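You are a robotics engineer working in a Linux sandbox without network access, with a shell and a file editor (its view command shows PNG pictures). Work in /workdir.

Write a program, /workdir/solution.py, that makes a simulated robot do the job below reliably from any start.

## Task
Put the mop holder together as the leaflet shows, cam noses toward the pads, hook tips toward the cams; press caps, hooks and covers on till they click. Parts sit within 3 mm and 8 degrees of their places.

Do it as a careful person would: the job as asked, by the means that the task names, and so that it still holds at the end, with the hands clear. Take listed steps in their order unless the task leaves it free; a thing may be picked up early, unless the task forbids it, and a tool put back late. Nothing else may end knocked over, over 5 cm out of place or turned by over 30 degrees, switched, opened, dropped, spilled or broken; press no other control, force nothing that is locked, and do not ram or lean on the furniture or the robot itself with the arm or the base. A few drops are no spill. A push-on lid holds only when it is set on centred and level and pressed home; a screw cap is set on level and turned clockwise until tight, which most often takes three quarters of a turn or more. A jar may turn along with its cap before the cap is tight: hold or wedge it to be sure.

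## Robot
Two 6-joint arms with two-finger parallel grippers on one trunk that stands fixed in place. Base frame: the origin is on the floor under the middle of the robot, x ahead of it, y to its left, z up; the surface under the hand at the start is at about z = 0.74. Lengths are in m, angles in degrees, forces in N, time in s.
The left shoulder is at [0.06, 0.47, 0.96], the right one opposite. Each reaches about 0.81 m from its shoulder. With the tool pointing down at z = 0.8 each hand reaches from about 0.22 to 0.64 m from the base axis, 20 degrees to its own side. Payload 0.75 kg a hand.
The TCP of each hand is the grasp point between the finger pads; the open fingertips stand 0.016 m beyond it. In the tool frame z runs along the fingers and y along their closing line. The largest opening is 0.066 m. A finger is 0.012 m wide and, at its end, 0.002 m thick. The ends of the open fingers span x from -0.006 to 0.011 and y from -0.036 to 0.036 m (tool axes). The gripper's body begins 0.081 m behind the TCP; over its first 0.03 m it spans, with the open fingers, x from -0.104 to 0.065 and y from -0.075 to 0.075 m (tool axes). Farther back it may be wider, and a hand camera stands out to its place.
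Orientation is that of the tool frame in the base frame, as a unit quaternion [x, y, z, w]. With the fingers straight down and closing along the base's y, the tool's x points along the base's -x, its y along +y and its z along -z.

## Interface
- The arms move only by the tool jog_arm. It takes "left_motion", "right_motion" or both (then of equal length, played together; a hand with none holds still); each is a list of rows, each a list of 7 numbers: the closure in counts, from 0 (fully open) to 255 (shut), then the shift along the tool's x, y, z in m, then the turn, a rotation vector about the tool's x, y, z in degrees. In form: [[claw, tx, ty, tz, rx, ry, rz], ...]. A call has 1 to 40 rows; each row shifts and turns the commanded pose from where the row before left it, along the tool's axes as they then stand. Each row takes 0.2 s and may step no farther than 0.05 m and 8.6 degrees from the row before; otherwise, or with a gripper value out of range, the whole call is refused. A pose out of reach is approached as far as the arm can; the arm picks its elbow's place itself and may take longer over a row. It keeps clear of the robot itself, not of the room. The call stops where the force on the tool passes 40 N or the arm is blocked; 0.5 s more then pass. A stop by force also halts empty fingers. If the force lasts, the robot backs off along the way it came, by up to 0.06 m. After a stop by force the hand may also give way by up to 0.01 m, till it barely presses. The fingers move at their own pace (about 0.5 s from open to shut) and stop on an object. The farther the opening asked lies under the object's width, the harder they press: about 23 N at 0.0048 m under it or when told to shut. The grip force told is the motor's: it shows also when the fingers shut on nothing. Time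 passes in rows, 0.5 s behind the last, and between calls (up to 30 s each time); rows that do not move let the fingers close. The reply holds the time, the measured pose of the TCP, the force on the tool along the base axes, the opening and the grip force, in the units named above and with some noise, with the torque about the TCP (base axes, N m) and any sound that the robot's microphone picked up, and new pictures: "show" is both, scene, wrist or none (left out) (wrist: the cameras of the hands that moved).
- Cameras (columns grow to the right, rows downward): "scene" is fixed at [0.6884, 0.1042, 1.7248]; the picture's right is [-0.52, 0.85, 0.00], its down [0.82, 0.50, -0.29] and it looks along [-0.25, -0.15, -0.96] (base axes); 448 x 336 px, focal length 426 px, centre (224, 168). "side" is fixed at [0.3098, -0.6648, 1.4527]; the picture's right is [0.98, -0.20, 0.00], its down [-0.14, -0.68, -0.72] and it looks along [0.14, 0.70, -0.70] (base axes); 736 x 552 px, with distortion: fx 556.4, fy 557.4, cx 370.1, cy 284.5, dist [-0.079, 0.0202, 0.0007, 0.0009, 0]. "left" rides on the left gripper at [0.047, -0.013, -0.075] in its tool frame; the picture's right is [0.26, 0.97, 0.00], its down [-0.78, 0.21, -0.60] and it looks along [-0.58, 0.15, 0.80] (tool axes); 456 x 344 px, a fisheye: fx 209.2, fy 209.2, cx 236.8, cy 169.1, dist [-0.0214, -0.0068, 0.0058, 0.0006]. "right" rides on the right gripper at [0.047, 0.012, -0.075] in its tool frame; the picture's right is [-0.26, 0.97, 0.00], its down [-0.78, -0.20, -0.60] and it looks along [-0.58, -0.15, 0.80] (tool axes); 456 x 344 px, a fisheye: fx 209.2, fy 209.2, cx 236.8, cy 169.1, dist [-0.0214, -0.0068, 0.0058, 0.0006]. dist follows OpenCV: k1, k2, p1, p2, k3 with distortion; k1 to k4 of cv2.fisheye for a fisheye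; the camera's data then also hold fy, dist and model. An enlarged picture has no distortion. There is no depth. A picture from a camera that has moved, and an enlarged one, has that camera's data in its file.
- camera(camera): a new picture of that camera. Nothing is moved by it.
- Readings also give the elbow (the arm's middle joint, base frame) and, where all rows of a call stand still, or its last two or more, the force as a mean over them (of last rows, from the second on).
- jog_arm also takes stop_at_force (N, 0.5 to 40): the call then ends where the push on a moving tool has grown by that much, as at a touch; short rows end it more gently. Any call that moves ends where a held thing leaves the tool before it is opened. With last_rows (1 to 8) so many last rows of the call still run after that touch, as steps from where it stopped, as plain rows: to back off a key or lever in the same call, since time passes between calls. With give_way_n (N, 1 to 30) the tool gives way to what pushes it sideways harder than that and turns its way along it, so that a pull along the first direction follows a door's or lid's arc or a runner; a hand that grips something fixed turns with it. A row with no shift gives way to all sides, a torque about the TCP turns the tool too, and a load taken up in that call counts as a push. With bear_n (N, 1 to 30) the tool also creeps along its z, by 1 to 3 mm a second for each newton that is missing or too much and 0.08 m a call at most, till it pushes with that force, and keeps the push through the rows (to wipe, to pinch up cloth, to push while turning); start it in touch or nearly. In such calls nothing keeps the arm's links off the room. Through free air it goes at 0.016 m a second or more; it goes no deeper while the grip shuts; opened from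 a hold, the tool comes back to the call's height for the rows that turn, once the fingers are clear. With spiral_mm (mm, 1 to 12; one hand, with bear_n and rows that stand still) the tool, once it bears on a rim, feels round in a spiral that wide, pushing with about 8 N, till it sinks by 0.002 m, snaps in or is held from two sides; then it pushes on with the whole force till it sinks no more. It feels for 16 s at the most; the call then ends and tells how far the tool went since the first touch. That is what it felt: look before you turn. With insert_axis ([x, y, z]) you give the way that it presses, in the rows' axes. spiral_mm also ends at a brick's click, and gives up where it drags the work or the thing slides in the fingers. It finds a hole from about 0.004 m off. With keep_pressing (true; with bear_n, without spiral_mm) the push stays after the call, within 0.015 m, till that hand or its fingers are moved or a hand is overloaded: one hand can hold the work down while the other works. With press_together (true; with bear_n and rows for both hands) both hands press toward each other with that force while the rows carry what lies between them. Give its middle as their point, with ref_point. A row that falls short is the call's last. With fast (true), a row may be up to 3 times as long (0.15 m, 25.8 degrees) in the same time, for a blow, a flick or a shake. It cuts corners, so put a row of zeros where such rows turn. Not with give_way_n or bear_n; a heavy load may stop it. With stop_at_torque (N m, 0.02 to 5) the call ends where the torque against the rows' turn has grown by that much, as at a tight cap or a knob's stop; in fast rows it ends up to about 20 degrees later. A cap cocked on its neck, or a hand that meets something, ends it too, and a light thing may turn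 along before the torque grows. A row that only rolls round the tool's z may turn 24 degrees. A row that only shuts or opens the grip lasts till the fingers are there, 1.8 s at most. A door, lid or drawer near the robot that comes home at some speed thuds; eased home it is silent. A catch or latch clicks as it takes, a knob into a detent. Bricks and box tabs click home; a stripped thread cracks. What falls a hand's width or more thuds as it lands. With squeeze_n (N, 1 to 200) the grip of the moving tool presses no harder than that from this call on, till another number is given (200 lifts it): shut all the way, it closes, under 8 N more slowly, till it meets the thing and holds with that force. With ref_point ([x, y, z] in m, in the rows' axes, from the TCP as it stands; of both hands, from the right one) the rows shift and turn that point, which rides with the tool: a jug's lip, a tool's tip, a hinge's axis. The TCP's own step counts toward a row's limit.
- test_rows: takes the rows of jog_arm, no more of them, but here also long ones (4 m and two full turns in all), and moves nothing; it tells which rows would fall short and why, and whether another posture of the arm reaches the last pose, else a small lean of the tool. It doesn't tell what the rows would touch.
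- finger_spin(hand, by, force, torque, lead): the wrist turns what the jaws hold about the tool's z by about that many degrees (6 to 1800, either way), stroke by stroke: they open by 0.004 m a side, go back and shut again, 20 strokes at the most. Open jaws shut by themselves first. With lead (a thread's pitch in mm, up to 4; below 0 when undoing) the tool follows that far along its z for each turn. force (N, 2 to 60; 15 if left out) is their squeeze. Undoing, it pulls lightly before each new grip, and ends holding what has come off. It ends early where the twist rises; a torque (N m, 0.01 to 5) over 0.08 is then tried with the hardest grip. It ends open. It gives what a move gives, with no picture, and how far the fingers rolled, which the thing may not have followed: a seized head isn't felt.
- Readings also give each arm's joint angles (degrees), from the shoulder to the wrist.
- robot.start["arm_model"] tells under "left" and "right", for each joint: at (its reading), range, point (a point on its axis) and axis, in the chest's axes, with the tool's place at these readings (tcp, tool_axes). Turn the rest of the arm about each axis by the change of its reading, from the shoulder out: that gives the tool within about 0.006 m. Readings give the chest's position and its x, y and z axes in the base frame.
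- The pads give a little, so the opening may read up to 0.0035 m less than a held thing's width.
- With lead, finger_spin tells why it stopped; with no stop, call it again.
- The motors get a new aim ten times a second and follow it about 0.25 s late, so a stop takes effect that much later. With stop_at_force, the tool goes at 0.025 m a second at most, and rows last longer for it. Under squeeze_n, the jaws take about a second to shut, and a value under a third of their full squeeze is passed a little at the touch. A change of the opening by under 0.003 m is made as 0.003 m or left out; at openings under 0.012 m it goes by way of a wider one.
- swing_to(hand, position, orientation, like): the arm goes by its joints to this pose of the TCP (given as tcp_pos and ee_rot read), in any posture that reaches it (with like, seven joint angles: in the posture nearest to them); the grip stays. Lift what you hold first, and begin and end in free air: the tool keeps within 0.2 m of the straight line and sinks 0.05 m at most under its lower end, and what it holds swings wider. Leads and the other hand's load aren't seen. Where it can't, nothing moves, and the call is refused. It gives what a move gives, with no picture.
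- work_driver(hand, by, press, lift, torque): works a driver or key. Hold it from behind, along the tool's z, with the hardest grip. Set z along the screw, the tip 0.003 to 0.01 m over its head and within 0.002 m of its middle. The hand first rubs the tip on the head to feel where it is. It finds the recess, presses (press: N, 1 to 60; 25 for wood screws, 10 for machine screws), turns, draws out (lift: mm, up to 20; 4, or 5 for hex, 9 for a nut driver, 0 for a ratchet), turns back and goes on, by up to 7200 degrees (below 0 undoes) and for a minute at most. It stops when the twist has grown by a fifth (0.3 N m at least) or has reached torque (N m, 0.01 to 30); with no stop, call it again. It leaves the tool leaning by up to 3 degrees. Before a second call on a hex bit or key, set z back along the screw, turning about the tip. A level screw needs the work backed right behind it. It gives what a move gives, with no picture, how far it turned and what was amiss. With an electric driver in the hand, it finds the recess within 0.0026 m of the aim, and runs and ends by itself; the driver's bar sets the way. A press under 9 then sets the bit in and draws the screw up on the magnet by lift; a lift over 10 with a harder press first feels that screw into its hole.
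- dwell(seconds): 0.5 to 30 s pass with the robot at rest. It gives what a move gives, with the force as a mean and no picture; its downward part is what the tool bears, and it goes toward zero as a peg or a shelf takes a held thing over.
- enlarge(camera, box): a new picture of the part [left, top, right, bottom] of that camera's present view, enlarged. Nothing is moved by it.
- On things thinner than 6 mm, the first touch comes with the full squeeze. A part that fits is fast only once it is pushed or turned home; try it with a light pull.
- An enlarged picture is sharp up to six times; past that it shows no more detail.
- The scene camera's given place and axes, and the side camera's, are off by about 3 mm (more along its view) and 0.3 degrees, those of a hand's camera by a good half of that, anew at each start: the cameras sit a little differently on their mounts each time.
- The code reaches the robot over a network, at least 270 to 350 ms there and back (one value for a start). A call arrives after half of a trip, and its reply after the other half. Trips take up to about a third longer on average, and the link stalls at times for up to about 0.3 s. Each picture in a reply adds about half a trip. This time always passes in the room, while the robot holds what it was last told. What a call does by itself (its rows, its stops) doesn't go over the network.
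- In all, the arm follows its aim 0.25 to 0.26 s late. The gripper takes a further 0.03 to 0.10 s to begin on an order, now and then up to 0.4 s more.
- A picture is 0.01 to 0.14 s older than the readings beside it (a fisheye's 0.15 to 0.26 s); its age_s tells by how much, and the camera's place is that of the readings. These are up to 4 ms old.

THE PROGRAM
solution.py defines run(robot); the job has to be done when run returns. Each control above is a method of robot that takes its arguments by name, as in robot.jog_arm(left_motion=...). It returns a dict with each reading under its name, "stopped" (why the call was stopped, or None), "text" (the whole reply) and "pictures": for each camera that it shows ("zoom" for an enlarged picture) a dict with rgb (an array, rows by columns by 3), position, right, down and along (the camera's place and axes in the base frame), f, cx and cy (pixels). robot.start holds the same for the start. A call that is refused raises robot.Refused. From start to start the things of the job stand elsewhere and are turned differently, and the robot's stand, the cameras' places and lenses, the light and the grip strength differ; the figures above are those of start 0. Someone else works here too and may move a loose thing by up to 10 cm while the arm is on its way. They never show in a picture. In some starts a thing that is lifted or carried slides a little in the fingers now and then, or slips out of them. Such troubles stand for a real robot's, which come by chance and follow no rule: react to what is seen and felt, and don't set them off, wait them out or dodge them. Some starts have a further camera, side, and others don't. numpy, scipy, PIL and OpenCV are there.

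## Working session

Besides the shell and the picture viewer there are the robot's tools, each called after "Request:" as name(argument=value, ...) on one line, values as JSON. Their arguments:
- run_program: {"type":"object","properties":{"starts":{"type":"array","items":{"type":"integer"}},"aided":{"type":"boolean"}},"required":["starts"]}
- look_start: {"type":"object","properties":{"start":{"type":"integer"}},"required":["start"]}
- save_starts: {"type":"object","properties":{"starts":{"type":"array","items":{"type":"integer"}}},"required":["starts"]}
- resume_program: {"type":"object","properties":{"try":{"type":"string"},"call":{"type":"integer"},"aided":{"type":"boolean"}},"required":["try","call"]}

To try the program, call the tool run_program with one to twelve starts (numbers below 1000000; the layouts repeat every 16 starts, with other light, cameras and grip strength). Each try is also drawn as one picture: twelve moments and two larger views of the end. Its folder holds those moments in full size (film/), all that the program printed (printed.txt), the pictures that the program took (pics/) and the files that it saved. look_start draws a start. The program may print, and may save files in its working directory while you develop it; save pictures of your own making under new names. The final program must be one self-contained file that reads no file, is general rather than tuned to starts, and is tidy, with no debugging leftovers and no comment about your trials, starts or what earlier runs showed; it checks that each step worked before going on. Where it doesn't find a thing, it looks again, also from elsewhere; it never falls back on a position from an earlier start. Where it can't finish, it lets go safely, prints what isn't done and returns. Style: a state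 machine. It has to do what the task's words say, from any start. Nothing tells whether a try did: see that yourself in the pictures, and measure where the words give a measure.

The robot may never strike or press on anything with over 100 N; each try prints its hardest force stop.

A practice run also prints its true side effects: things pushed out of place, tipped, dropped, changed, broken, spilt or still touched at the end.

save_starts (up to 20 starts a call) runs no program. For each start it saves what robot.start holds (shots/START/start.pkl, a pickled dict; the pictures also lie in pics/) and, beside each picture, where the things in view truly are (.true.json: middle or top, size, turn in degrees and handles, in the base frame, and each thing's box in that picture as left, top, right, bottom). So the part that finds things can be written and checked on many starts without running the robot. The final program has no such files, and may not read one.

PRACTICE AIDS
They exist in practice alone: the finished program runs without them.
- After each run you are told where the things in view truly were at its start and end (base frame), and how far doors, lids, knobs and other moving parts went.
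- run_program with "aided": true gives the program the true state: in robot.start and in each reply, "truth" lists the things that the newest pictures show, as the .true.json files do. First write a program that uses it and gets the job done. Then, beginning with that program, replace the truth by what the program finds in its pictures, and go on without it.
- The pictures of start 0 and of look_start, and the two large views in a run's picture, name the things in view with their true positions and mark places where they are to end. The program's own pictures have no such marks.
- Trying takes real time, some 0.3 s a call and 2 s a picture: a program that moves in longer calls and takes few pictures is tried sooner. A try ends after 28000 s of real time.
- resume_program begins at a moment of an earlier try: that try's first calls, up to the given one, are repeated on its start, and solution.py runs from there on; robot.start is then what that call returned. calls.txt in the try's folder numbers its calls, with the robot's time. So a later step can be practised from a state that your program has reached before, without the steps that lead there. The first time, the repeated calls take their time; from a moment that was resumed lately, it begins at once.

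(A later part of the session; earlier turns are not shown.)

Request:
run_program(starts=[322,324,330,335,326,323,329,332], aided=true)

```text
start 322: the program ran to its end; ended at 2736 s after 1744 calls; force stops 0; side effects: none; picture: runs/037_start322/film.png
truly, at the start (base frame, m): grip cam middle [0.494, 0.343, 0.761], turned 153.0 degrees; grip pad middle [0.64, -0.01, 0.763], turned 28.0 degrees; grip cam middle [0.506, 0.184, 0.761], turned -55.0 degrees; grip pad middle [0.381, -0.259, 0.763], turned 55.0 degrees; grip cam middle [0.669, 0.243, 0.761], turned 121.0 degrees; grip pad middle [0.551, -0.29, 0.763], turned 95.0 degrees; cam cap middle [0.592, 0.21, 0.756], turned -29.0 degrees; cam cap middle [0.608, 0.357, 0.756], turned 41.0 degrees; cam cap middle [0.441, 0.305, 0.756], turned -122.0 degrees; tool hook middle [0.47, -0.235, 0.782], turned -90.0 degrees; tool hook middle [0.47, -0.295, 0.782], turned -90.0 degrees; tool hook middle [0.47, -0.355, 0.782], turned -90.0 degrees; screw cover middle [0.689, 0.18, 0.756], turned 78.0 degrees; screw cover middle [0.439, -0.126, 0.756], turned 119.0 degrees; mop holder work board middle [0.535, -0.055, 0.751], turned -90.0 degrees; holder rail middle [0.565, -0.055, 0.769], turned -90.0 degrees
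truly, at the end (base frame, m): grip cam middle [0.578, -0.139, 0.771], turned -88.0 degrees; grip pad middle [0.573, 0.013, 0.775], turned 91.0 degrees; grip cam middle [0.575, -0.039, 0.772], turned -91.0 degrees; grip pad middle [0.575, -0.087, 0.774], turned 91.0 degrees; grip cam middle [0.574, 0.061, 0.774], turned -91.0 degrees; grip pad middle [0.577, -0.187, 0.772], turned 91.0 degrees; cam cap middle [0.578, -0.134, 0.79], turned -76.0 degrees; cam cap middle [0.574, 0.066, 0.794], turned -96.0 degrees; cam cap middle [0.576, -0.034, 0.792], turned 151.0 degrees; tool hook middle [0.533, 0.065, 0.79], turned -87.0 degrees; tool hook middle [0.535, -0.035, 0.788], turned -89.0 degrees; tool hook middle [0.537, -0.135, 0.787], turned -89.0 degrees; screw cover middle [0.564, -0.221, 0.765], turned 92.0 degrees; screw cover middle [0.556, 0.113, 0.77], turned 91.0 degrees; glass spray bottle middle [0.386, 0.655, 0.816], turned -78.0 degrees; folded blue t-shirt middle [0.48, -0.61, 0.771], turned -89.0 degrees

start 324: the program ran to its end; ended at 3302 s after 1976 calls; force stops 0; side effects: none; picture: runs/037_start324/film.png
truly, at the start (base frame, m): grip cam middle [0.599, 0.213, 0.761], turned -171.0 degrees; grip pad middle [0.534, -0.356, 0.763], turned -126.0 degrees; grip cam middle [0.519, 0.333, 0.761], turned -101.0 degrees; grip pad middle [0.421, -0.372, 0.763], turned 167.0 degrees; grip cam middle [0.451, 0.289, 0.761], turned 34.0 degrees; grip pad middle [0.462, -0.16, 0.763], turned -173.0 degrees; cam cap middle [0.675, 0.272, 0.756], turned -2.0 degrees; cam cap middle [0.658, 0.32, 0.756], turned -176.0 degrees; cam cap middle [0.643, 0.171, 0.756], turned -101.0 degrees; tool hook middle [0.47, -0.235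, 0.782], turned -90.0 degrees; tool hook middle [0.47, -0.295, 0.782], turned -90.0 degrees; tool hook middle [0.47, -0.355, 0.782], turned -90.0 degrees; screw cover middle [0.358, 0.043, 0.756], turned 126.0 degrees; screw cover middle [0.455, -0.111, 0.756], turned 95.0 degrees; glass spray bottle middle [0.386, 0.655, 0.816], turned -78.0 degrees; pink sponge middle [0.382, 0.76, 0.77], turned -94.0 degrees
truly, at the end (base frame, m): grip cam middle [0.581, -0.14, 0.769], turned -91.0 degrees; grip pad middle [0.578, -0.088, 0.771], turned 90.0 degrees; grip cam middle [0.579, 0.061, 0.769], turned -95.0 degrees; grip pad middle [0.578, 0.013, 0.771], turned 90.0 degrees; grip cam middle [0.58, -0.039, 0.769], turned -87.0 degrees; grip pad middle [0.578, -0.188, 0.771], turned 90.0 degrees; cam cap middle [0.58, -0.034, 0.789], turned -67.0 degrees; cam cap middle [0.58, -0.134, 0.789], turned 74.0 degrees; cam cap middle [0.58, 0.066, 0.789], turned -96.0 degrees; tool hook middle [0.539, 0.066, 0.785], turned -90.0 degrees; tool hook middle [0.539, -0.034, 0.785], turned -91.0 degrees; tool hook middle [0.539, -0.134, 0.785], turned -91.0 degrees; screw cover middle [0.564, 0.113, 0.765], turned 90.0 degrees; screw cover middle [0.565, -0.221, 0.765], turned 90.0 degrees; glass spray bottle middle [0.386, 0.655, 0.816], turned -78.0 degrees; folded blue t-shirt middle [0.48, -0.609, 0.771], turned -89.0 degrees

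start 330: the program ran to its end; ended at 2519 s after 1595 calls; force stops 0; side effects: none; picture: runs/037_start330/film.png
truly, at the start (base frame, m): grip cam middle [0.654, 0.288, 0.761], turned 150.0 degrees; grip pad middle [0.373, -0.165, 0.763], turned -144.0 degrees; grip cam middle [0.493, 0.347, 0.761], turned 135.0 degrees; grip pad middle [0.392, -0.334, 0.763], turned -108.0 degrees; grip cam middle [0.534, 0.181, 0.761], turned -52.0 degrees; grip pad middle [0.43, -0.17, 0.763], turned -17.0 degrees; cam cap middle [0.599, 0.26, 0.756], turned 23.0 degrees; cam cap middle [0.639, 0.337, 0.756], turned 14.0 degrees; cam cap middle [0.352, 0.073, 0.752], turned 44.0 degrees; tool hook middle [0.47, -0.235, 0.782], turned -90.0 degrees; tool hook middle [0.47, -0.295, 0.782], turned -90.0 degrees; tool hook middle [0.47, -0.355, 0.782], turned -90.0 degrees; screw cover middle [0.416, 0.124, 0.756], turned -30.0 degrees; screw cover middle [0.4, 0.017, 0.756], turned -163.0 degrees; mop holder work board middle [0.535, -0.055, 0.751], turned -90.0 degrees; holder rail middle [0.565, -0.055, 0.769], turned -90.0 degrees
truly, at the end (base frame, m): grip cam middle [0.579, -0.139, 0.769], turned -92.0 degrees; grip pad middle [0.578, 0.014, 0.771], turned -90.0 degrees; grip cam middle [0.58, 0.061, 0.769], turned -90.0 degrees; grip pad middle [0.578, -0.187, 0.771], turned -90.0 degrees; grip cam middle [0.58, -0.039, 0.769], turned -92.0 degrees; grip pad middle [0.578, -0.086, 0.771], turned 89.0 degrees; cam cap middle [0.58, -0.134, 0.789], turned -22.0 degrees; cam cap middle [0.58, 0.066, 0.789], turned -75.0 degrees; cam cap middle [0.58, -0.034, 0.789], turned -80.0 degrees; tool hook middle [0.539, 0.066, 0.785], turned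 -89.0 degrees; tool hook middle [0.539, -0.034, 0.785], turned -89.0 degrees; tool hook middle [0.539, -0.134, 0.785], turned -91.0 degrees; screw cover middle [0.564, -0.221, 0.765], turned -90.0 degrees; screw cover middle [0.564, 0.113, 0.765], turned 90.0 degrees; glass spray bottle middle [0.386, 0.655, 0.816], turned -78.0 degrees; folded blue t-shirt middle [0.48, -0.609, 0.771], turned -89.0 degrees

start 335: the program ran to its end; ended at 2228 s after 1416 calls; force stops 0; side effects: none; picture: runs/037_start335/film.png
truly, at the start (base frame, m): grip cam middle [0.474, 0.361, 0.761], turned -9.0 degrees; grip pad middle [0.396, -0.056, 0.763], turned -12.0 degrees; grip cam middle [0.415, 0.361, 0.761], turned 149.0 degrees; grip pad middle [0.609, -0.373, 0.763], turned -19.0 degrees; grip cam middle [0.601, 0.337, 0.761], turned -176.0 degrees; grip pad middle [0.462, -0.346, 0.763], turned -122.0 degrees; cam cap middle [0.489, 0.255, 0.756], turned 162.0 degrees; cam cap middle [0.403, 0.237, 0.756], turned -157.0 degrees; cam cap middle [0.354, 0.176, 0.756], turned -70.0 degrees; tool hook middle [0.42, -0.185, 0.782], turned -90.0 degrees; tool hook middle [0.42, -0.245, 0.782], turned -90.0 degrees; tool hook middle [0.42, -0.305, 0.782], turned -90.0 degrees; screw cover middle [0.333, 0.129, 0.756], turned -74.0 degrees; screw cover middle [0.634, 0.065, 0.756], turned 161.0 degrees; mop holder work board middle [0.485, -0.005, 0.751], turned -90.0 degrees; holder rail middle [0.515, -0.005, 0.769], turned -90.0 degrees
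truly, at the end (base frame, m): grip cam middle [0.531, 0.11, 0.769], turned -91.0 degrees; grip pad middle [0.528, 0.062, 0.771], turned -90.0 degrees; grip cam middle [0.53, 0.01, 0.769], turned -93.0 degrees; grip pad middle [0.528, -0.037, 0.771], turned 90.0 degrees; grip cam middle [0.53, -0.09, 0.769], turned -87.0 degrees; grip pad middle [0.528, -0.137, 0.771], turned -90.0 degrees; cam cap middle [0.531, 0.015, 0.789], turned 103.0 degrees; cam cap middle [0.531, -0.085, 0.789], turned 166.0 degrees; cam cap middle [0.531, 0.115, 0.789], turned -57.0 degrees; tool hook middle [0.49, 0.015, 0.785], turned -90.0 degrees; tool hook middle [0.49, 0.116, 0.785], turned -89.0 degrees; tool hook middle [0.49, -0.085, 0.785], turned -90.0 degrees; screw cover middle [0.515, -0.172, 0.765], turned -90.0 degrees; screw cover middle [0.515, 0.162, 0.765], turned 90.0 degrees; folded blue t-shirt middle [0.43, -0.56, 0.771], turned -89.0 degrees; glass spray bottle middle [0.336, 0.705, 0.816], turned -78.0 degrees

start 326: the program ran to its end; ended at 1764 s after 1124 calls; force stops 0; side effects: none; picture: runs/037_start326/film.png
truly, at the start (base frame, m): grip cam middle [0.496, 0.382, 0.761], turned 70.0 degrees; grip pad middle [0.372, -0.049, 0.763], turned 157.0 degrees; grip cam middle [0.593, 0.346, 0.761], turned 112.0 degrees; grip pad middle [0.344, -0.143, 0.763], turned -179.0 degrees; grip cam middle [0.614, 0.447, 0.761], turned -170.0 degrees; grip pad middle [0.595, -0.166, 0.763], turned 82.0 degrees; cam cap middle [0.57, 0.291, 0.756], turned 36.0 degrees; cam cap middle [0.47, 0.445, 0.756], turned -83.0 degrees; cam cap middle [0.613, 0.213, 0.756], turned 92.0 degrees; tool hook middle [0.42, -0.135, 0.782], turned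 -90.0 degrees; tool hook middle [0.42, -0.195, 0.782], turned -90.0 degrees; tool hook middle [0.42, -0.255, 0.782], turned -90.0 degrees; screw cover middle [0.386, 0.25, 0.756], turned 77.0 degrees; screw cover middle [0.319, 0.065, 0.756], turned 12.0 degrees; mop holder work board middle [0.485, 0.045, 0.751], turned -90.0 degrees; holder rail middle [0.515, 0.045, 0.769], turned -90.0 degrees
truly, at the end (base frame, m): grip cam middle [0.531, -0.039, 0.769], turned -88.0 degrees; grip pad middle [0.528, 0.014, 0.771], turned 90.0 degrees; grip cam middle [0.531, 0.061, 0.769], turned -87.0 degrees; grip pad middle [0.528, 0.114, 0.771], turned -90.0 degrees; grip cam middle [0.535, 0.167, 0.769], turned -3.0 degrees; grip pad middle [0.528, -0.086, 0.771], turned 90.0 degrees; cam cap middle [0.53, 0.067, 0.789], turned 11.0 degrees; cam cap middle [0.53, 0.167, 0.789], turned 26.0 degrees; cam cap middle [0.53, -0.033, 0.789], turned 110.0 degrees; tool hook middle [0.489, 0.067, 0.785], turned -90.0 degrees; tool hook middle [0.489, 0.167, 0.785], turned -89.0 degrees; tool hook middle [0.489, -0.033, 0.785], turned -90.0 degrees; screw cover middle [0.514, 0.214, 0.765], turned 90.0 degrees; screw cover middle [0.514, -0.12, 0.765], turned 90.0 degrees; folded blue t-shirt middle [0.43, -0.51, 0.771], turned -89.0 degrees; folded blue t-shirt middle [0.44, -0.505, 0.75], turned -91.0 degrees
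Not done: the cam at [0.53, 0.065] isn't in place.

start 323: the program ran to its end; ended at 2460 s after 1546 calls; force stops 0; side effects: none; picture: runs/037_start323/film.png
truly, at the start (base frame, m): grip cam middle [0.543, 0.337, 0.761], turned 152.0 degrees; grip pad middle [0.595, -0.009, 0.763], turned 72.0 degrees; grip cam middle [0.621, 0.419, 0.761], turned -23.0 degrees; grip pad middle [0.374, -0.041, 0.763], turned -161.0 degrees; grip cam middle [0.629, 0.354, 0.761], turned -140.0 degrees; grip pad middle [0.617, -0.214, 0.763], turned 21.0 degrees; cam cap middle [0.485, 0.432, 0.756], turned 77.0 degrees; cam cap middle [0.48, 0.336, 0.756], turned -85.0 degrees; cam cap middle [0.375, 0.472, 0.756], turned -89.0 degrees; tool hook middle [0.42, -0.085, 0.782], turned -90.0 degrees; tool hook middle [0.42, -0.145, 0.782], turned -90.0 degrees; tool hook middle [0.42, -0.205, 0.782], turned -90.0 degrees; screw cover middle [0.329, 0.185, 0.756], turned 46.0 degrees; screw cover middle [0.319, -0.003, 0.756], turned 15.0 degrees; mop holder work board middle [0.485, 0.095, 0.751], turned -90.0 degrees; holder rail middle [0.515, 0.095, 0.769], turned -90.0 degrees
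truly, at the end (base frame, m): grip cam middle [0.53, 0.11, 0.769], turned -94.0 degrees; grip pad middle [0.527, -0.037, 0.771], turned -90.0 degrees; grip cam middle [0.529, 0.011, 0.769], turned -90.0 degrees; grip pad middle [0.527, 0.063, 0.771], turned -90.0 degrees; grip cam middle [0.529, 0.211, 0.769], turned -93.0 degrees; grip pad middle [0.527, 0.163, 0.771], turned 90.0 degrees; cam cap middle [0.529, 0.116, 0.789], turned 48.0 degrees; cam cap middle [0.529, 0.016, 0.789], turned -72.0 degrees; cam cap middle [0.529, 0.216, 0.789], turned -44.0 degrees; tool hook middle [0.488, 0.116, 0.785], turned -89.0 degrees; tool hook middle [0.488, 0.216, 0.785], turned -90.0 degrees; tool hook middle [0.488, 0.016, 0.785], turned -90.0 degrees; screw cover middle [0.514, 0.263, 0.765], turned 89.0 degrees; screw cover middle [0.513, -0.071, 0.765], turned -91.0 degrees; folded blue t-shirt middle [0.43, -0.46, 0.771], turned -89.0 degrees; security tag middle [0.345, -0.608, 0.751], turned -65.0 degrees

start 329: the program ran to its end; ended at 2081 s after 1337 calls; force stops 0; side effects: none; picture: runs/037_start329/film.png
truly, at the start (base frame, m): grip cam middle [0.567, 0.411, 0.761], turned 126.0 degrees; grip pad middle [0.412, -0.362, 0.763], turned 85.0 degrees; grip cam middle [0.5, 0.447, 0.761], turned 177.0 degrees; grip pad middle [0.325, -0.189, 0.763], turned -147.0 degrees; grip cam middle [0.544, 0.352, 0.761], turned 177.0 degrees; grip pad middle [0.324, -0.14, 0.763], turned 68.0 degrees; cam cap middle [0.404, 0.427, 0.756], turned -175.0 degrees; cam cap middle [0.4, 0.285, 0.756], turned -113.0 degrees; cam cap middle [0.29, 0.25, 0.756], turned -141.0 degrees; tool hook middle [0.37, -0.135, 0.782], turned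 -90.0 degrees; tool hook middle [0.37, -0.195, 0.782], turned -90.0 degrees; tool hook middle [0.37, -0.255, 0.782], turned -90.0 degrees; screw cover middle [0.351, 0.203, 0.756], turned 27.0 degrees; screw cover middle [0.563, -0.164, 0.756], turned -117.0 degrees; mop holder work board middle [0.435, 0.045, 0.751], turned -90.0 degrees; holder rail middle [0.465, 0.045, 0.769], turned -90.0 degrees
truly, at the end (base frame, m): grip cam middle [0.481, 0.061, 0.769], turned -91.0 degrees; grip pad middle [0.478, 0.013, 0.771], turned -90.0 degrees; grip cam middle [0.48, 0.161, 0.769], turned -93.0 degrees; grip pad middle [0.478, -0.087, 0.771], turned -90.0 degrees; grip cam middle [0.48, -0.039, 0.769], turned -86.0 degrees; grip pad middle [0.478, 0.113, 0.771], turned 90.0 degrees; cam cap middle [0.48, 0.166, 0.789], turned -158.0 degrees; cam cap middle [0.48, -0.034, 0.789], turned -86.0 degrees; cam cap middle [0.48, 0.066, 0.789], turned -112.0 degrees; tool hook middle [0.439, 0.066, 0.785], turned -89.0 degrees; tool hook middle [0.439, 0.166, 0.785], turned -89.0 degrees; tool hook middle [0.439, -0.034, 0.785], turned -90.0 degrees; screw cover middle [0.465, 0.213, 0.765], turned -90.0 degrees; screw cover middle [0.464, -0.121, 0.765], turned -89.0 degrees; folded blue t-shirt middle [0.38, -0.51, 0.771], turned -89.0 degrees; folded blue t-shirt middle [0.39, -0.505, 0.75], turned -91.0 degrees

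start 332: the program ran to its end; ended at 2585 s after 1637 calls; force stops 0; side effects: none; picture: runs/037_start332/film.png
truly, at the start (base frame, m): grip cam middle [0.563, 0.237, 0.761], turned 75.0 degrees; grip pad middle [0.408, -0.518, 0.763], turned -110.0 degrees; grip cam middle [0.44, 0.22, 0.761], turned 152.0 degrees; grip pad middle [0.546, -0.265, 0.763], turned -23.0 degrees; grip cam middle [0.541, 0.151, 0.761], turned -21.0 degrees; grip pad middle [0.421, -0.394, 0.763], turned 68.0 degrees; cam cap middle [0.35, 0.287, 0.756], turned 144.0 degrees; cam cap middle [0.417, 0.16, 0.756], turned -45.0 degrees; cam cap middle [0.27, 0.092, 0.756], turned 129.0 degrees; tool hook middle [0.37, -0.285, 0.782], turned -90.0 degrees; tool hook middle [0.37, -0.345, 0.782], turned -90.0 degrees; tool hook middle [0.37, -0.405, 0.782], turned -90.0 degrees; screw cover middle [0.314, 0.214, 0.756], turned 58.0 degrees; screw cover middle [0.578, -0.052, 0.756], turned -15.0 degrees; mop holder work board middle [0.435, -0.105, 0.751], turned -90.0 degrees; holder rail middle [0.465, -0.105, 0.769], turned -90.0 degrees
truly, at the end (base frame, m): grip cam middle [0.483, 0.011, 0.769], turned -87.0 degrees; grip pad middle [0.479, -0.237, 0.771], turned -90.0 degrees; grip cam middle [0.482, -0.09, 0.769], turned -92.0 degrees; grip pad middle [0.48, -0.037, 0.771], turned 90.0 degrees; grip cam middle [0.481, -0.189, 0.769], turned -91.0 degrees; grip pad middle [0.48, -0.137, 0.771], turned 90.0 degrees; cam cap middle [0.482, 0.016, 0.789], turned 26.0 degrees; cam cap middle [0.482, -0.084, 0.789], turned -103.0 degrees; cam cap middle [0.482, -0.184, 0.789], turned 55.0 degrees; tool hook middle [0.441, 0.016, 0.785], turned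 -90.0 degrees; tool hook middle [0.441, -0.084, 0.785], turned -91.0 degrees; tool hook middle [0.441, -0.184, 0.785], turned -91.0 degrees; screw cover middle [0.466, 0.063, 0.765], turned 90.0 degrees; screw cover middle [0.465, -0.271, 0.765], turned -91.0 degrees; glass spray bottle middle [0.286, 0.605, 0.816], turned -78.0 degrees; folded blue t-shirt middle [0.38, -0.66, 0.771], turned -89.0 degrees
```

```bash
cd /workdir && ls runs | tail -12 && ls dev && python3 dev/n4.py 037_start326 v | tail -80
```

```text
034_start8082
034_start9091
035_start304
036_start304
037_start322
037_start323
037_start324
037_start326
037_start329
037_start330
037_start332
037_start335
at.py
b0.py
b1.py
b1b.py
b2.py
b3.py
b4.py
b5.py
b6.py
b7.py
b8.py
b9.py
bak14
bak15
bak20
bak22
bak23
bak24
bak27
bak28
bak30
bak33
bak34
build.sh
cal1.pkl
calls.py
d1.py
d2.py
d3.py
d4.py
d5.py
d6.py
d7.py
dims.py
drops.py
e10.py
e11.py
e6.py
e8.py
e9.py
ed.py
ev.sh
faults.py
faults2.py
faults3.py
faults4.py
ff.py
final.sh
h1.py
h2.py
h3.py
h4.py
j1.py
j10.py
j2.py
j3.py
j4.py
j5.py
j6.py
j7.py
j8.py
j8b.py
j8c.py
j8d.py
j9.py
jj.py
jumps.py
k0.py
kin.py
lib.py
m1.py
m2.py
m3.py
m4.py
m5.py
m6.py
m7.py
m8.py
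m9.py
n1.py
n2.py
n3.py
n4.py
old_s80.txt
p1.py
p2.py
p3.py
p_tmp.py
q1.py
q10.py
q11.py
q12.py
q13.py
q2.py
q3.py
q4.py
q5.py
q6.py
q7.py
q8.py
q9.py
rail.pkl
railx.py
rec.py
replay.py
res.py
rp.py
s10_geometry.py
s20_things.py
s30_view.py
s40_kinematics.py
s50_planning.py
s60_arm.py
s70_seeing.py
s80_job.py
show.py
snap.py
snaps.py
t1.py
t2.py
t3.py
t4.py
tc.py
tilts.py
tr.sh
tt.py
tw.sh
util.py
v1.py
v2.py
v3.py
v4.py
v5.py
v6.py
v7.py
v8.py
x1.py
x2.py
x3.py
x4.py
/workdir/runs/037_start326
  671 11 c0 l pt[-4.1 -33.7 12.6] push[-1.0 0.1 0.2] at=[0.3 -0.4 -1.7] end[0.6 -0.9 -2.1] -> -4 0 -1
away angle=29.85 x=-120.00
  706 30 c0 l pt[-4.5 -33.3 10.3] push[-0.6 0.8 0.0] at=[0.3 0.4 -0.8] end[1.6 1.1 -1.7] -> 6 0 -1
  745 -6 c0 l pt[7.9 -33.9 10.3] push[1.0 0.1 0.0] at=[0.1 -0.1 -0.8] end[0.0 0.8 -0.7] -> 2 0 -1
away angle=13.77 x=-20.00
  777 14 c0 l pt[-4.5 -34.1 11.2] push[-1.0 0.1 0.1] at=[-0.0 -0.2 -2.6] end[1.5 0.5 -2.8] -> 2 8 -1
away angle=-8.06 x=80.00
  812 -8 c0 r pt[-6.1 -34.0 6.5] push[-0.5 0.9 -0.1] at=[0.2 -0.6 3.3] end[1.0 2.2 -0.8] -> 5 2 8
  842 -5 c0 r pt[-5.7 -33.9 7.3] push[-0.5 0.9 -0.1] at=[-0.3 -0.2 2.4] end[1.4 0.9 -1.3] -> 0 2 8
revealed 32 22 -8
  885 -32 c0 l pt[7.9 -33.4 10.3] push[0.9 0.4 0.0] at=[-0.5 0.0 -2.3] end[0.7 -0.4 -1.2] -> -2
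  923 -33 c5 l pt[7.9 -33.5 11.8] push[0.1 1.0 -0.2] at=[0.5 -1.0 -1.9] end[0.6 -1.2 -3.0] -> -2 -9
  963 9 c0 l pt[-4.1 -33.7 12.6] push[-1.0 0.1 0.2] at=[-0.3 -0.4 -1.8] end[0.7 -0.7 -0.2] -> -2 3
  997 7 c0 r pt[-4.1 -33.5 12.7] push[-1.0 0.1 0.2] at=[0.6 -0.2 -0.7] end[0.6 0.2 -0.4] -> 2 -2 3
  !1027 1599s APPROACH cam at [-15.  17.  21.] -> -20 left c9.5 w39 tilt  -2 3 2
away angle=88.78 x=-120.00
  1039 44 c0 l pt[-4.2 -33.2 10.3] push[-0.4 0.9 0.0] at=[0.6 0.1 -0.2] end[0.8 -1.1 -2.8] -> -46 3 2
  1080 44 c0 l pt[-3.7 -33.0 10.2] push[-0.2 1.0 0.0] at=[0.0 0.4 0.1] end[0.7 -1.5 0.2] -> -2 3 2
reviews 50 turn err rms 2.6 max 11.5 min o,s,v [0.75 0.83 0.29] max misfit [0.9 0.7 0.9] rival when straight 0.04
[[ 0.91  1.    0.35  0.1   0.2   0.1   0.4  -0.05  0.  ]
 [ 0.79  0.97  0.36  0.4   0.5   0.5   0.8  -0.01  0.  ]
 [ 0.78  0.9   0.38  0.4   0.3   0.3   0.2  -0.01  8.2 ]
 [ 0.78  0.91  0.4   0.4   0.5   0.1   0.    0.07  8.2 ]
 [ 0.8   0.89  0.35  0.4   0.5   0.3   0.2   0.02  8.2 ]
 [ 0.83  0.97  0.41  0.3   0.7   0.2  33.5   0.17 22.  ]
 [ 0.78  0.97  0.33  0.5   0.6   0.3   2.5   0.03  3.  ]
 [ 0.8   0.91  0.35  0.5   0.5   0.3   3.    0.03  3.  ]
 [ 0.79  0.94  0.29  0.6   0.4   0.5   2.9   0.04  3.  ]]
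```

```bash
cd /workdir && cat dev/n2.py && cat dev/n4.py && wc -l dev/s*.py
```

```text
# ---- development only: turns fitted cams, then lets the program find that and mend it ----
_review = Work.review
def _review2(self, seat, scene):
    _review(self, seat, scene)
    if seat.kind is CAM and _STATE['truth']:
        things = _STATE['truth']['things'] if isinstance(_STATE['truth'], dict) else _STATE['truth']
        for x in things:
            if x['name'] == 'grip cam' and np.linalg.norm(np.array(x['centre'][:2]) - seat.T[:2, 3]) < 0.03:
                say('      TRUE turn %.1f' % ((x['yaw'] - heading(seat.T) + 180) % 360 - 180))
Work.review = _review2
def turn_trials(job, rounds):
    rng, work = np.random.default_rng(), job.work
    def go(state, until):
        while state is not None and not until(state): state = job.step(state)
    for low, high in rounds:
        homes = {seat: seat.T for seat in work.seats_of(CAM)}
        for seat in homes:
            if not seat.filled: return
            angle = rng.choice([-1, 1]) * rng.uniform(low, high)
            trace('DROP away', angle=float(angle), x=float(apply(inv(work.rail), seat.T[:3, 3])[0] * 1000))
            work.loose.append(Sighting(CAM, seat.T, 1, 1, 1, np.eye(6)))
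            seat.T = seat.T @ pose(rot('z', angle)); seat.filled = False
            job.seat, job.part = seat, work.loose[-1]
            job.steps_done = 2
            go(job.nudge, lambda state: state.__name__ in ('next_step', 'approach', 'make_room'))
            work.loose = [p for p in work.loose if p.kind is not CAM]
            seat.filled = True
        for seat in homes:
            seat.T = homes[seat]; seat.nudges = seat.setbacks = seat.straightenings = 0
        trace('DROP revealed')
        job.steps_done = 2; job.inspected = False
        go(job.inspect, lambda state: False)
def experiment(job, state):
    turn_trials(job, [(8, 30), (25, 100)]); job.finish()
_finish = Assembly.finish
def _finish2(self):
    if 'go_on' not in globals(): turn_trials(self, [(8, 30), (25, 100)])
    _finish(self)
Assembly.finish = _finish2
import sys,re,glob,numpy as np
# condensed account of nudges and of the cams' reviews
errs=[];fin=[]
for d in sorted(glob.glob(f'/workdir/runs/{sys.argv[1]}*')):
    L=open(d+'/trace.txt').read().split('\n'); out=[]; cur=None; rv=None
    for l in L:
        if 'DROP' in l: out.append(' '.join(l.split()[3:]))
        if 'plan nudge' in l and 'cost=inf' not in l:
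            m=re.search(r'turn=(\S+) cost=(\S+) arm=(.).*point=\[(.*?)\] push=\[(.*?)\]',l)
            out.append(f'  {l.split()[0]} {float(m[1]):.0f} c{float(m[2]):.0f} {m[3]} pt[{m[4]}] push[{m[5]}]'); st=[]
        if ' at at=' in l: out[-1]+=' '+l.split('at ')[1]
        if 'stroke' in l: st.append(re.search(r'at=(\[.*?\])',l)[1])
        if 'INSPECT' in l and out and 'st' in dir() and st: out[-1]+=' end'+st[-2]+' ->'; st=[]
        if 'review kind=cam' in l:
            m=re.search(r'o(\S+) s(\S+) v(\S+) misfit=\[(.*?)\] rival=(\S+)',l); rv=[float(x) for x in (m[1],m[2],m[3],*m[4].split(),m[5])]
        if 'TRUE' in l:
            t=float(l.split()[-1]); errs.append(rv+[t])
            if out: out[-1]+=f' {t:.0f}'
        if any(w in l for w in('APPROACH cam','RECOVER','MAKE_ROOM','REFIND','STOPPED')) and out: out.append('  !'+l[:70])
    if len(sys.argv)>2: print(d); print('\n'.join(out))
E=np.array(errs); e=E[:,6]-np.abs(E[:,8])
print('reviews',len(E),'turn err rms %.1f max %.1f'%(e.std(),np.abs(e).max()),'min o,s,v',E[:,:3].min(0),'max misfit',E[:,3:6].max(0),'rival when straight',E[np.abs(E[:,8])<6,7].max())
np.set_printoptions(precision=2,suppress=True,linewidth=200)
print(E[(np.abs(e)>3)|(E[:,0]<0.68)|(E[:,1]<0.5)|(E[:,2]<0.37)])
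   197 dev/s10_geometry.py
   186 dev/s20_things.py
   207 dev/s30_view.py
   101 dev/s40_kinematics.py
   306 dev/s50_planning.py
   226 dev/s60_arm.py
   329 dev/s70_seeing.py
   735 dev/s80_job.py
    20 dev/show.py
     7 dev/snap.py
    16 dev/snaps.py
  2330 total
```

```bash
cd /workdir && cat dev/s80_job.py | sed -n 1,380p
```

```text
# ---------------------------------------------------------------------------
# What is known of the work: the rail, its seats and the loose parts
# ---------------------------------------------------------------------------

@dataclass(eq=False)
class Seat:
    kind: Kind
    T: np.ndarray
    filled: bool = False    # a part has been seen to sit right on it
    sure: bool = False      # and it has clicked home or, for a pad, has been seen from aside
    presses: int = 0
    straightenings: int = 0
    nudges: int = 0
    setbacks: int = 0
    askew: Sighting = None  # its part, where that was last seen not to sit right

    @property
    def done(self):
        return self.filled and (self.sure or self.kind is CAM)

    @property
    def pending(self):
        """Whether there is more to try; a part that sits right but won't click doesn't hold up the rest."""
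        return not self.done and not (self.filled and self.presses >= MOST_PRESSES)

    def hypotheses(self):
        """How a part may sit on it, as (pose, covariance) pairs: home first, then stuck, tilted or turned."""
        amiss = [(shifted(self.T, height * MM * UP), spread((1.5, 1.5, 2.5), (6, 6, 7)))
                 for height in np.arange(4, self.kind.guided + 7, 6)]
        if self.kind is PAD:
            amiss[:1] = [(self.T @ pose(rot("x", tilt), (0, tilt / 5 * MM, 5 * MM)), spread((0.4, 1, 1), (3, 1, 1)))
                         for tilt in (-18, 0, 18)]
        if self.kind is CAM:
            amiss += [(self.T @ pose(rot("z", turn)), spread((0.5, 0.5, 1), (1, 1, 12))) for turn in range(30, 331, 30)]
        return [(self.T, spread((0.5, 0.5, 1), (1, 1, 6 if self.kind is CAM else 1.5))), *amiss]

    def admits(self, T):
        """Whether a part could be at this pose without sinking into the seat."""
        return apply(inv(self.T) @ T, self.kind.shape.points)[:, 2].min() > -1.5 * MM

    def misfit(self, T):
        """How far a part is from sitting right: sideways and upward in mm, its tilt and turn in degrees."""
        local = inv(self.T) @ T
        period = 360 / len(self.kind.turns)
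        turn = (heading(local) + period / 2) % period - period / 2
        return np.abs([np.linalg.norm(local[:2, 3]) / MM, local[2, 3] / MM, angle_between(local[:3, 2], UP), turn])

    def holds(self, T):
        return np.all(self.misfit(T) < self.kind.slack)

    def holds_turned(self, part):
        """Whether a part is a cam that was seen to sit right on this seat but for its turn."""
        *rest, straight = self.misfit(part.T) < self.kind.slack
        return self.kind is part.kind is CAM and part.support > 0.6 and all(rest) and not straight

    def guides(self, T):
        """Whether a part has entered this seat, so that it need only be set straight."""
        return np.all(self.misfit(T)[:3] < (5.5, self.kind.entry - 3, 25))

    def carries(self, T):
        """Whether a part is on this seat at all, however badly."""
        return np.all(self.misfit(T)[:3] < (11, self.kind.entry, 25))


class Work:
    def __init__(self, rail):
        self.bench = self.rail = rail   # the bench's frame is that of the rail within its brackets
        self.seats = [Seat(kind, self.at(*place, kind.level)) for kind in KINDS for place in kind.places]
        self.cam_under = dict(zip(self.seats_of(CAP), self.seats_of(CAM)))
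        self.loose = []

    def at(self, x, y, z):
        """The bench's frame, moved to a point of it that is given in mm."""
        return self.bench @ pose(p=np.array([x, y, z]) * MM)

    def move_rail(self, T):
        for seat in self.seats:
            seat.T = T @ inv(self.rail) @ seat.T
        self.rail = T

    def move_board(self, T):
        for part in self.loose:
            part.T = T @ inv(self.bench) @ part.T
        self.bench = T

    def seated(self, but=None):
        return [(seat.kind.shape, seat.T) for seat in self.seats if seat.filled and seat is not but]

    def bodies(self, *but):
        return self.seated() + [(part.kind.shape, part.T) for part in self.loose if part not in but]

    def terrain(self, *but):
        return Terrain(self.bench, [(RAIL, self.rail), *self.bodies(*but)])

    def terrain_at_turn_of(self, part):
        """The terrain when the part is the last of its kind to be fitted."""
        earlier = KINDS[:KINDS.index(part.kind) + 1]
        fitted = [(seat.kind.shape, seat.T) for seat in self.seats if seat.kind in earlier]
        waiting = [(other.kind.shape, other.T) for other in self.loose if other.kind not in earlier]
        return Terrain(self.bench, [(RAIL, self.rail), *fitted, *waiting])

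    def seats_of(self, kind):
        return [seat for seat in self.seats if seat.kind is kind]

    def is_capped(self, seat):
        return any(cap.filled and cam is seat for cap, cam in self.cam_under.items())

    def free_seats(self, kind):
        return [seat for seat in self.seats_of(kind) if not seat.filled]

    def missing(self, kinds=KINDS):
        return any(sum(part.kind is kind for part in self.loose) < len(self.free_seats(kind)) for kind in kinds)

    def parts_for(self, seat):
        """The loose parts that may go to a seat; one that is on a seat already stays with that."""
        parts = [part for part in self.loose if part.kind is seat.kind]
        own = [part for part in parts if seat.carries(part.T)]
        if own or self.is_capped(seat):
            return own
        return [part for part in parts if not any(other.carries(part.T) for other in self.free_seats(seat.kind))]

    def observe(self, scene):
        """Brings the loose parts and the free seats up to date with a picture; returns the fresh sightings."""
        fresh = []
        for kind in filter(self.free_seats, KINDS):
            expected = [guess for seat in self.free_seats(kind) for guess in seat.hypotheses()]
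            if kind is HOOK:
                expected += [(self.at(*hole, level), spread(2.5, lean))
                             for hole in STAND_HOLES for level, lean in ((3, 1.5), (6, 10))]
            fresh += scene.find(kind, [guess for guess in expected if scene.faces(guess[0])], self.seated())
        self.loose = [part for part in self.loose if not scene.lacks(part.kind, part.T)]
        fresh = [part for part in fresh if not any(part.is_shade_of(other) for other in fresh + self.loose)]
        for part in fresh:
            twins = [old for old in self.loose if old not in fresh and old.is_near(part)]
            if all(part.merit > old.merit - 0.05 for old in twins):
                self.loose = [old for old in self.loose if old not in twins]
                holding = [seat for seat in self.free_seats(part.kind) if seat.holds(part.T)]
                if holding:
                    holding[0].filled = True
                else:
                    self.loose.append(part)
        trace('saw', parts=[(p.kind.name, *(apply(inv(self.rail), p.centre) / MM).round().astype(int).tolist()) for p in fresh])
        return fresh

    def review(self, seat, scene):
        """Checks a filled seat in a picture. A part that doesn't sit right counts as loose again."""
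        if seat.sure and not scene.lacks(seat.kind, seat.T):
            return
        home, *amiss = (scene.examine(seat.kind, *guess, self.seated(but=seat)) for guess in seat.hypotheses())

        def beats_home(sighting):
            """A cap hides much of a cam, so it takes more to believe that it has turned."""
            margin = 0.1 if seat.kind is CAM and seat.misfit(sighting.T)[1] < 2 else 0.06
            return seat.admits(sighting.T) and sighting.merit > home.merit + margin

        seen = max(filter(beats_home, amiss), key=lambda sighting: sighting.merit, default=home)
        trace('review', kind=seat.kind.name, seen=seen, scene=scene, misfit=seat.misfit(seen.T), rival=max(s.merit for s in amiss) - home.merit)
        if not (seen.sound and seat.holds(seen.T)):
            seat.filled = seat.sure = False
            seat.setbacks += 1
            seat.askew = seen if seen.sound and seen.support > 0.75 and scene.located else None
            self.loose.append(seen)
            trace('BAD SEAT', kind=seat.kind.name)


# ---------------------------------------------------------------------------
# The job, as a state machine: each state is a method that returns the next one
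# ---------------------------------------------------------------------------

PARKED = np.array([-15.0, -12, 95, 0, 95, -15])
SURVEYING = np.array([59.0, 15, 67, 0, 98, 47])
HOVER = 50 * MM
# Places for a hand's camera over its own half of the board, in the bench's frame.
RAIL_LOOKOUTS = [(130, -140, 300), (100, -160, 220), (160, -190, 260)]
LOOKOUTS = [(130, -135, 300), (310, -135, 300)]
FURTHER_LOOKOUTS = [(20, -40, 200), (200, -40, 200), (370, -40, 200), (340, -250, 220), (120, -250, 220)]
# With the fingers pointing at the rail, the camera sees it past a held part.
POINTING_LOOKOUTS = [(80, 0, 0, 260), (110, 0, 0, 150), (60, 50, 0, 300), (60, -50, 0, 300)]
MOST_SETBACKS, MOST_MISSES, MOST_STRAIGHTENINGS, MOST_NUDGES, MOST_PRESSES, MOST_STATES = 10, 6, 4, 7, 5, 1000
HARDEST_PRESS = 34


class Assembly:
    def __init__(self, robot):
        self.robot = robot
        self.arms = [Arm(robot, "left"), Arm(robot, "right")]
        self.arm = None         # the one at work; the other is parked
        self.work = None
        self.steps_done = 0     # of the leaflet
        self.inspected = False      # since there was last something to do
        self.rail_checked = False   # since it was last touched
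        self.seat = self.part = self.plan = None
        self.held = None        # the part's pose in the hand, as last seen
        self.misses = 0         # of the seat, with the present grasp

    def run(self):
        state = self.find_rail
        for _ in range(MOST_STATES):
            state = self.step(state)
            if state is None:
                break
        self.finish()

    def step(self, state):
        try:
            return state()
        except (Interrupted, self.robot.Refused, np.linalg.LinAlgError, cv2.error):
            trace('STOPPED', why=_tb.format_exc()[-300:].replace(chr(10), ' '))
            return self.recover

    # --- helpers ---

    def use(self, arm):
        if self.arm not in (None, arm):
            self.travel(self.arm.calibration.hand(PARKED))
        self.arm = arm
        return arm

    def arms_in_turn(self):
        """Both arms, the one at work first, each with the sign of its half of the rail."""
        arms = sorted(self.arms, key=lambda arm: arm is not self.arm)
        return [(arm, np.sign(apply(inv(self.work.bench), arm.chain.shoulder)[0])) for arm in arms]

    def look_at(self, point, half=100):
        """A scene from the hand's camera. Where it shows the rail, the hand is located by that."""
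        view, work = self.arm.look(point, half), self.work
        located = fix_hand(self.arm, view, work.rail, [(BENCH, work.bench), *work.bodies()], self.load())
        return Scene(view, work.rail, work.bench, self.arm.bodies(), located)

    def travel(self, target):
        """Takes the hand to a pose, with its part or else with open fingers."""
        if self.held is None:
            self.arm.claw = 0
        load = [] if self.held is None else apply(self.held, surface_points(self.part.kind.shape, 6 * MM))
        self.arm.travel(target, self.work.terrain(), load)

    def go_to_lookout(self, arm, x, y, height, short=0):
        """Takes a hand to a point of the bench's frame, or so far short of it, leaning as its reach needs."""
        self.use(arm)
        point = self.work.at(x, y, height)[:3, 3]
        leans = Rotation.from_rotvec(np.arange(0, 50, 5)[:, None] * DEG * arm.chain.lean_axis(point))
        R = leans.as_matrix() @ rot("z", 12 * arm.chain.signs[0]) @ rot("y", 180)
        hands = pose(R, point - short * MM * R[..., 2])
        self.travel(hands[posture_cost(arm.calibration, hands).argmin()])

    def look_from(self, arm, x, y, height):
        self.go_to_lookout(arm, x, y, height)
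        return self.look_at(self.work.at(x - 10 * np.sign(x), y + 90, 0)[:3, 3], 103)

    def doubts_rail(self, scene):
        return not (scene.located or self.rail_checked)

    def follow_rail(self):
        """Measures the rail anew in the hand camera's whole view; tells whether it was found, lying flat."""
        work, view = self.work, self.arm.look()
        rough, fitted = spot_rail(view), [(shape, inv(work.rail) @ T) for shape, T in work.seated()]
        if rough is None:
            return False
        rail = measure_rail(view, rough, spread(6, (4, 1, 2)), self.arm.bodies() + self.load(), fitted)
        if rail is None or angle_between(rail[:3, 2], UP) > 7:
            return False
        if within_brackets(view, rail):
            rail = pose(rot("z", heading(rail)), [*rail[:2, 3], work.bench[2, 3]])
            work.move_board(rail)
        trace('rail', change=to_twist(inv(work.rail) @ rail), board=work.bench is rail)
        work.move_rail(rail)
        for arm in self.arms:
            arm.calibration.loosen(base=spread(2, 0.2))
        return True

    def load(self):
        return [] if self.held is None else [(self.part.kind.shape, self.arm.hand @ self.held)]

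    def has_part(self):
        return self.held is not None and self.arm.gap > 3 * MM

    def look_at_held(self):
        return self.look_at(apply(self.arm.hand @ self.held, self.part.kind.shape.centre / 2))

    def measure_held(self, scene):
        """Measures how the part sits in the fingers; tells whether it could be made out."""
        arm, kind = self.arm, self.part.kind
        expected, A = arm.hand @ inv(self.plan.grasp), adjoint(self.plan.grasp @ pose(p=PINCH))
        steady, slid = (A @ doubt @ A.T for doubt in (spread((1.5, 0.35, 1.5), 1.5), spread((5, 0.6, 5), (4, 18, 4))))
        sightings = [scene.examine(kind, expected, doubt, self.work.seated(), trials=trials)
                     for doubt, trials in ((steady, 900), (slid / 5, 2000), (slid, 4000))]

        def rating(sighting):
            """A pad merges with the fingers and with shadows, so it takes more to believe that it has slid."""
            way = apply(sighting.T, kind.shape.points) - apply(expected, kind.shape.points)
            head_start = 0.1 if kind is PAD and sighting is sightings[0] else 0
            return sighting.merit + head_start - 0.009 * np.linalg.norm(way, axis=1).max() / MM

        seen = max(sightings, key=rating)
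        if seen.sound:
            T, surprise = seen.weighed_against(expected, steady)
            if surprise > 14:
                T = seen.weighed_against(expected, slid)[0]
                self.plan.grasp = inv(T) @ arm.hand
            self.held = inv(arm.hand) @ T
        trace('held', seen=seen, scene=scene, change=to_twist(inv(expected) @ arm.hand @ self.held), fixed=scene.located, chi=seen.weighed_against(expected, steady)[1])
        return seen.sound

    def let_go(self):
        arm = self.arm
        arm.set_gap(self.work.terrain().widest_gap(arm.side, shifted(arm.hand, 2 * MM * UP), self.plan.span))
        self.held = None
        self.rail_checked = False
        arm.rise(HOVER)

    def planner(self, seat, *lifted):
        return Planner(self.arms, self.work.terrain(*lifted), seat.kind, seat.T)

    def replan(self, to_seat):
        """Finds the held part another goal; at worst it goes back to where it lay."""
        self.plan.grasp = inv(self.held)
        plan = self.planner(self.seat).from_hand(self.plan, to_seat)
        self.plan = plan or replace(self.plan, goal=self.part.T, final=False)
        self.seat.setbacks += 1
        return self.carry

    def plan_aside(self, part):
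        """Plans to set a part down on a bare patch of the board; tells whether that can be done."""
        for seat in self.work.free_seats(part.kind):
            plan = self.planner(seat, part).from_table(part.T, fewest_moves=2)
            if plan:
                self.plan, self.part, self.seat = plan, part, seat
                return True
        return False

    def gets_cut_off(self, part):
        """Whether a part lies behind the rail so that those fitted before it would be in the hand's way."""
        seats = self.work.free_seats(part.kind)
        if not seats or seats[0].setbacks > 2 or apply(inv(self.work.rail), part.centre)[1] < RAIL.points[:, 1].max():
            return False
        return Planner(self.arms, self.work.terrain_at_turn_of(part), part.kind, seats[0].T).pickup_cost(part.T) > 8

    def turn_within_reach(self):
        """The pose nearest to the right one that the hand can give its part without taking it off the seat."""
        arm, alike = self.arm, self.seat.T @ pose(rot("z", self.seat.kind.turns))
        way = poses_between(self.part.T, alike[(alike[:, :3, 0] @ self.part.T[:3, 0]).argmax()])[:20]
        hands = way @ self.plan.grasp
        free = within_limits(arm.calibration.joints(hands), -2)
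        free &= self.work.terrain().hand_room(arm.side, hands, arm.gap) > -2 * MM
        if not free.all():
            arm.failures.append(self.part.T @ self.plan.grasp)
        return way[max(np.cumprod(free).sum() - 1, 0)]

    def may_have_popped(self):
        """The seats whose parts have clicked home, if one of them has since been heard to come undone."""
        clicked = [seat for seat in self.work.seats if seat.kind.clicks and seat.sure]
        return clicked if len(clicked) > sum(arm.clicks - arm.pops for arm in self.arms) else []

    # --- states ---

    def find_rail(self):
        """Finds the rail with a fixed camera, else with a hand's camera, which tells its place only roughly."""
        for arm in self.arms:
            arm.line_to(arm.chain.tool(PARKED), ROW_SHIFT)
        fixed_cameras = [name for name in ("scene", "side") if name in self.robot.start["pictures"]]
        for camera in fixed_cameras * 2:
            rail = locate_rail(self.robot, camera, spread(6, (0.3, 0.3, 1.5)))
            if rail is not None:
                self.work = Work(rail)
                return self.calibrate
        for arm in self.arms:
            arm.calibration.loosen(base=spread((20, 20, 8), (0.5, 0.5, 2.5)))
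        for arm in self.arms:
            arm.follow(SURVEYING[None])
            rail = locate_rail(self.robot, arm.side, spread((6, 6, 12), (4, 4, 2)))
            arm.follow(PARKED[None])
            if rail is not None:
                self.work = Work(shifted(rail, (BOARD_LEVEL - rail[2, 3]) * UP))
                return self.calibrate
        return None

    def calibrate(self):
        """Locates each hand and its camera by the rail, and takes stock of the parts."""
```

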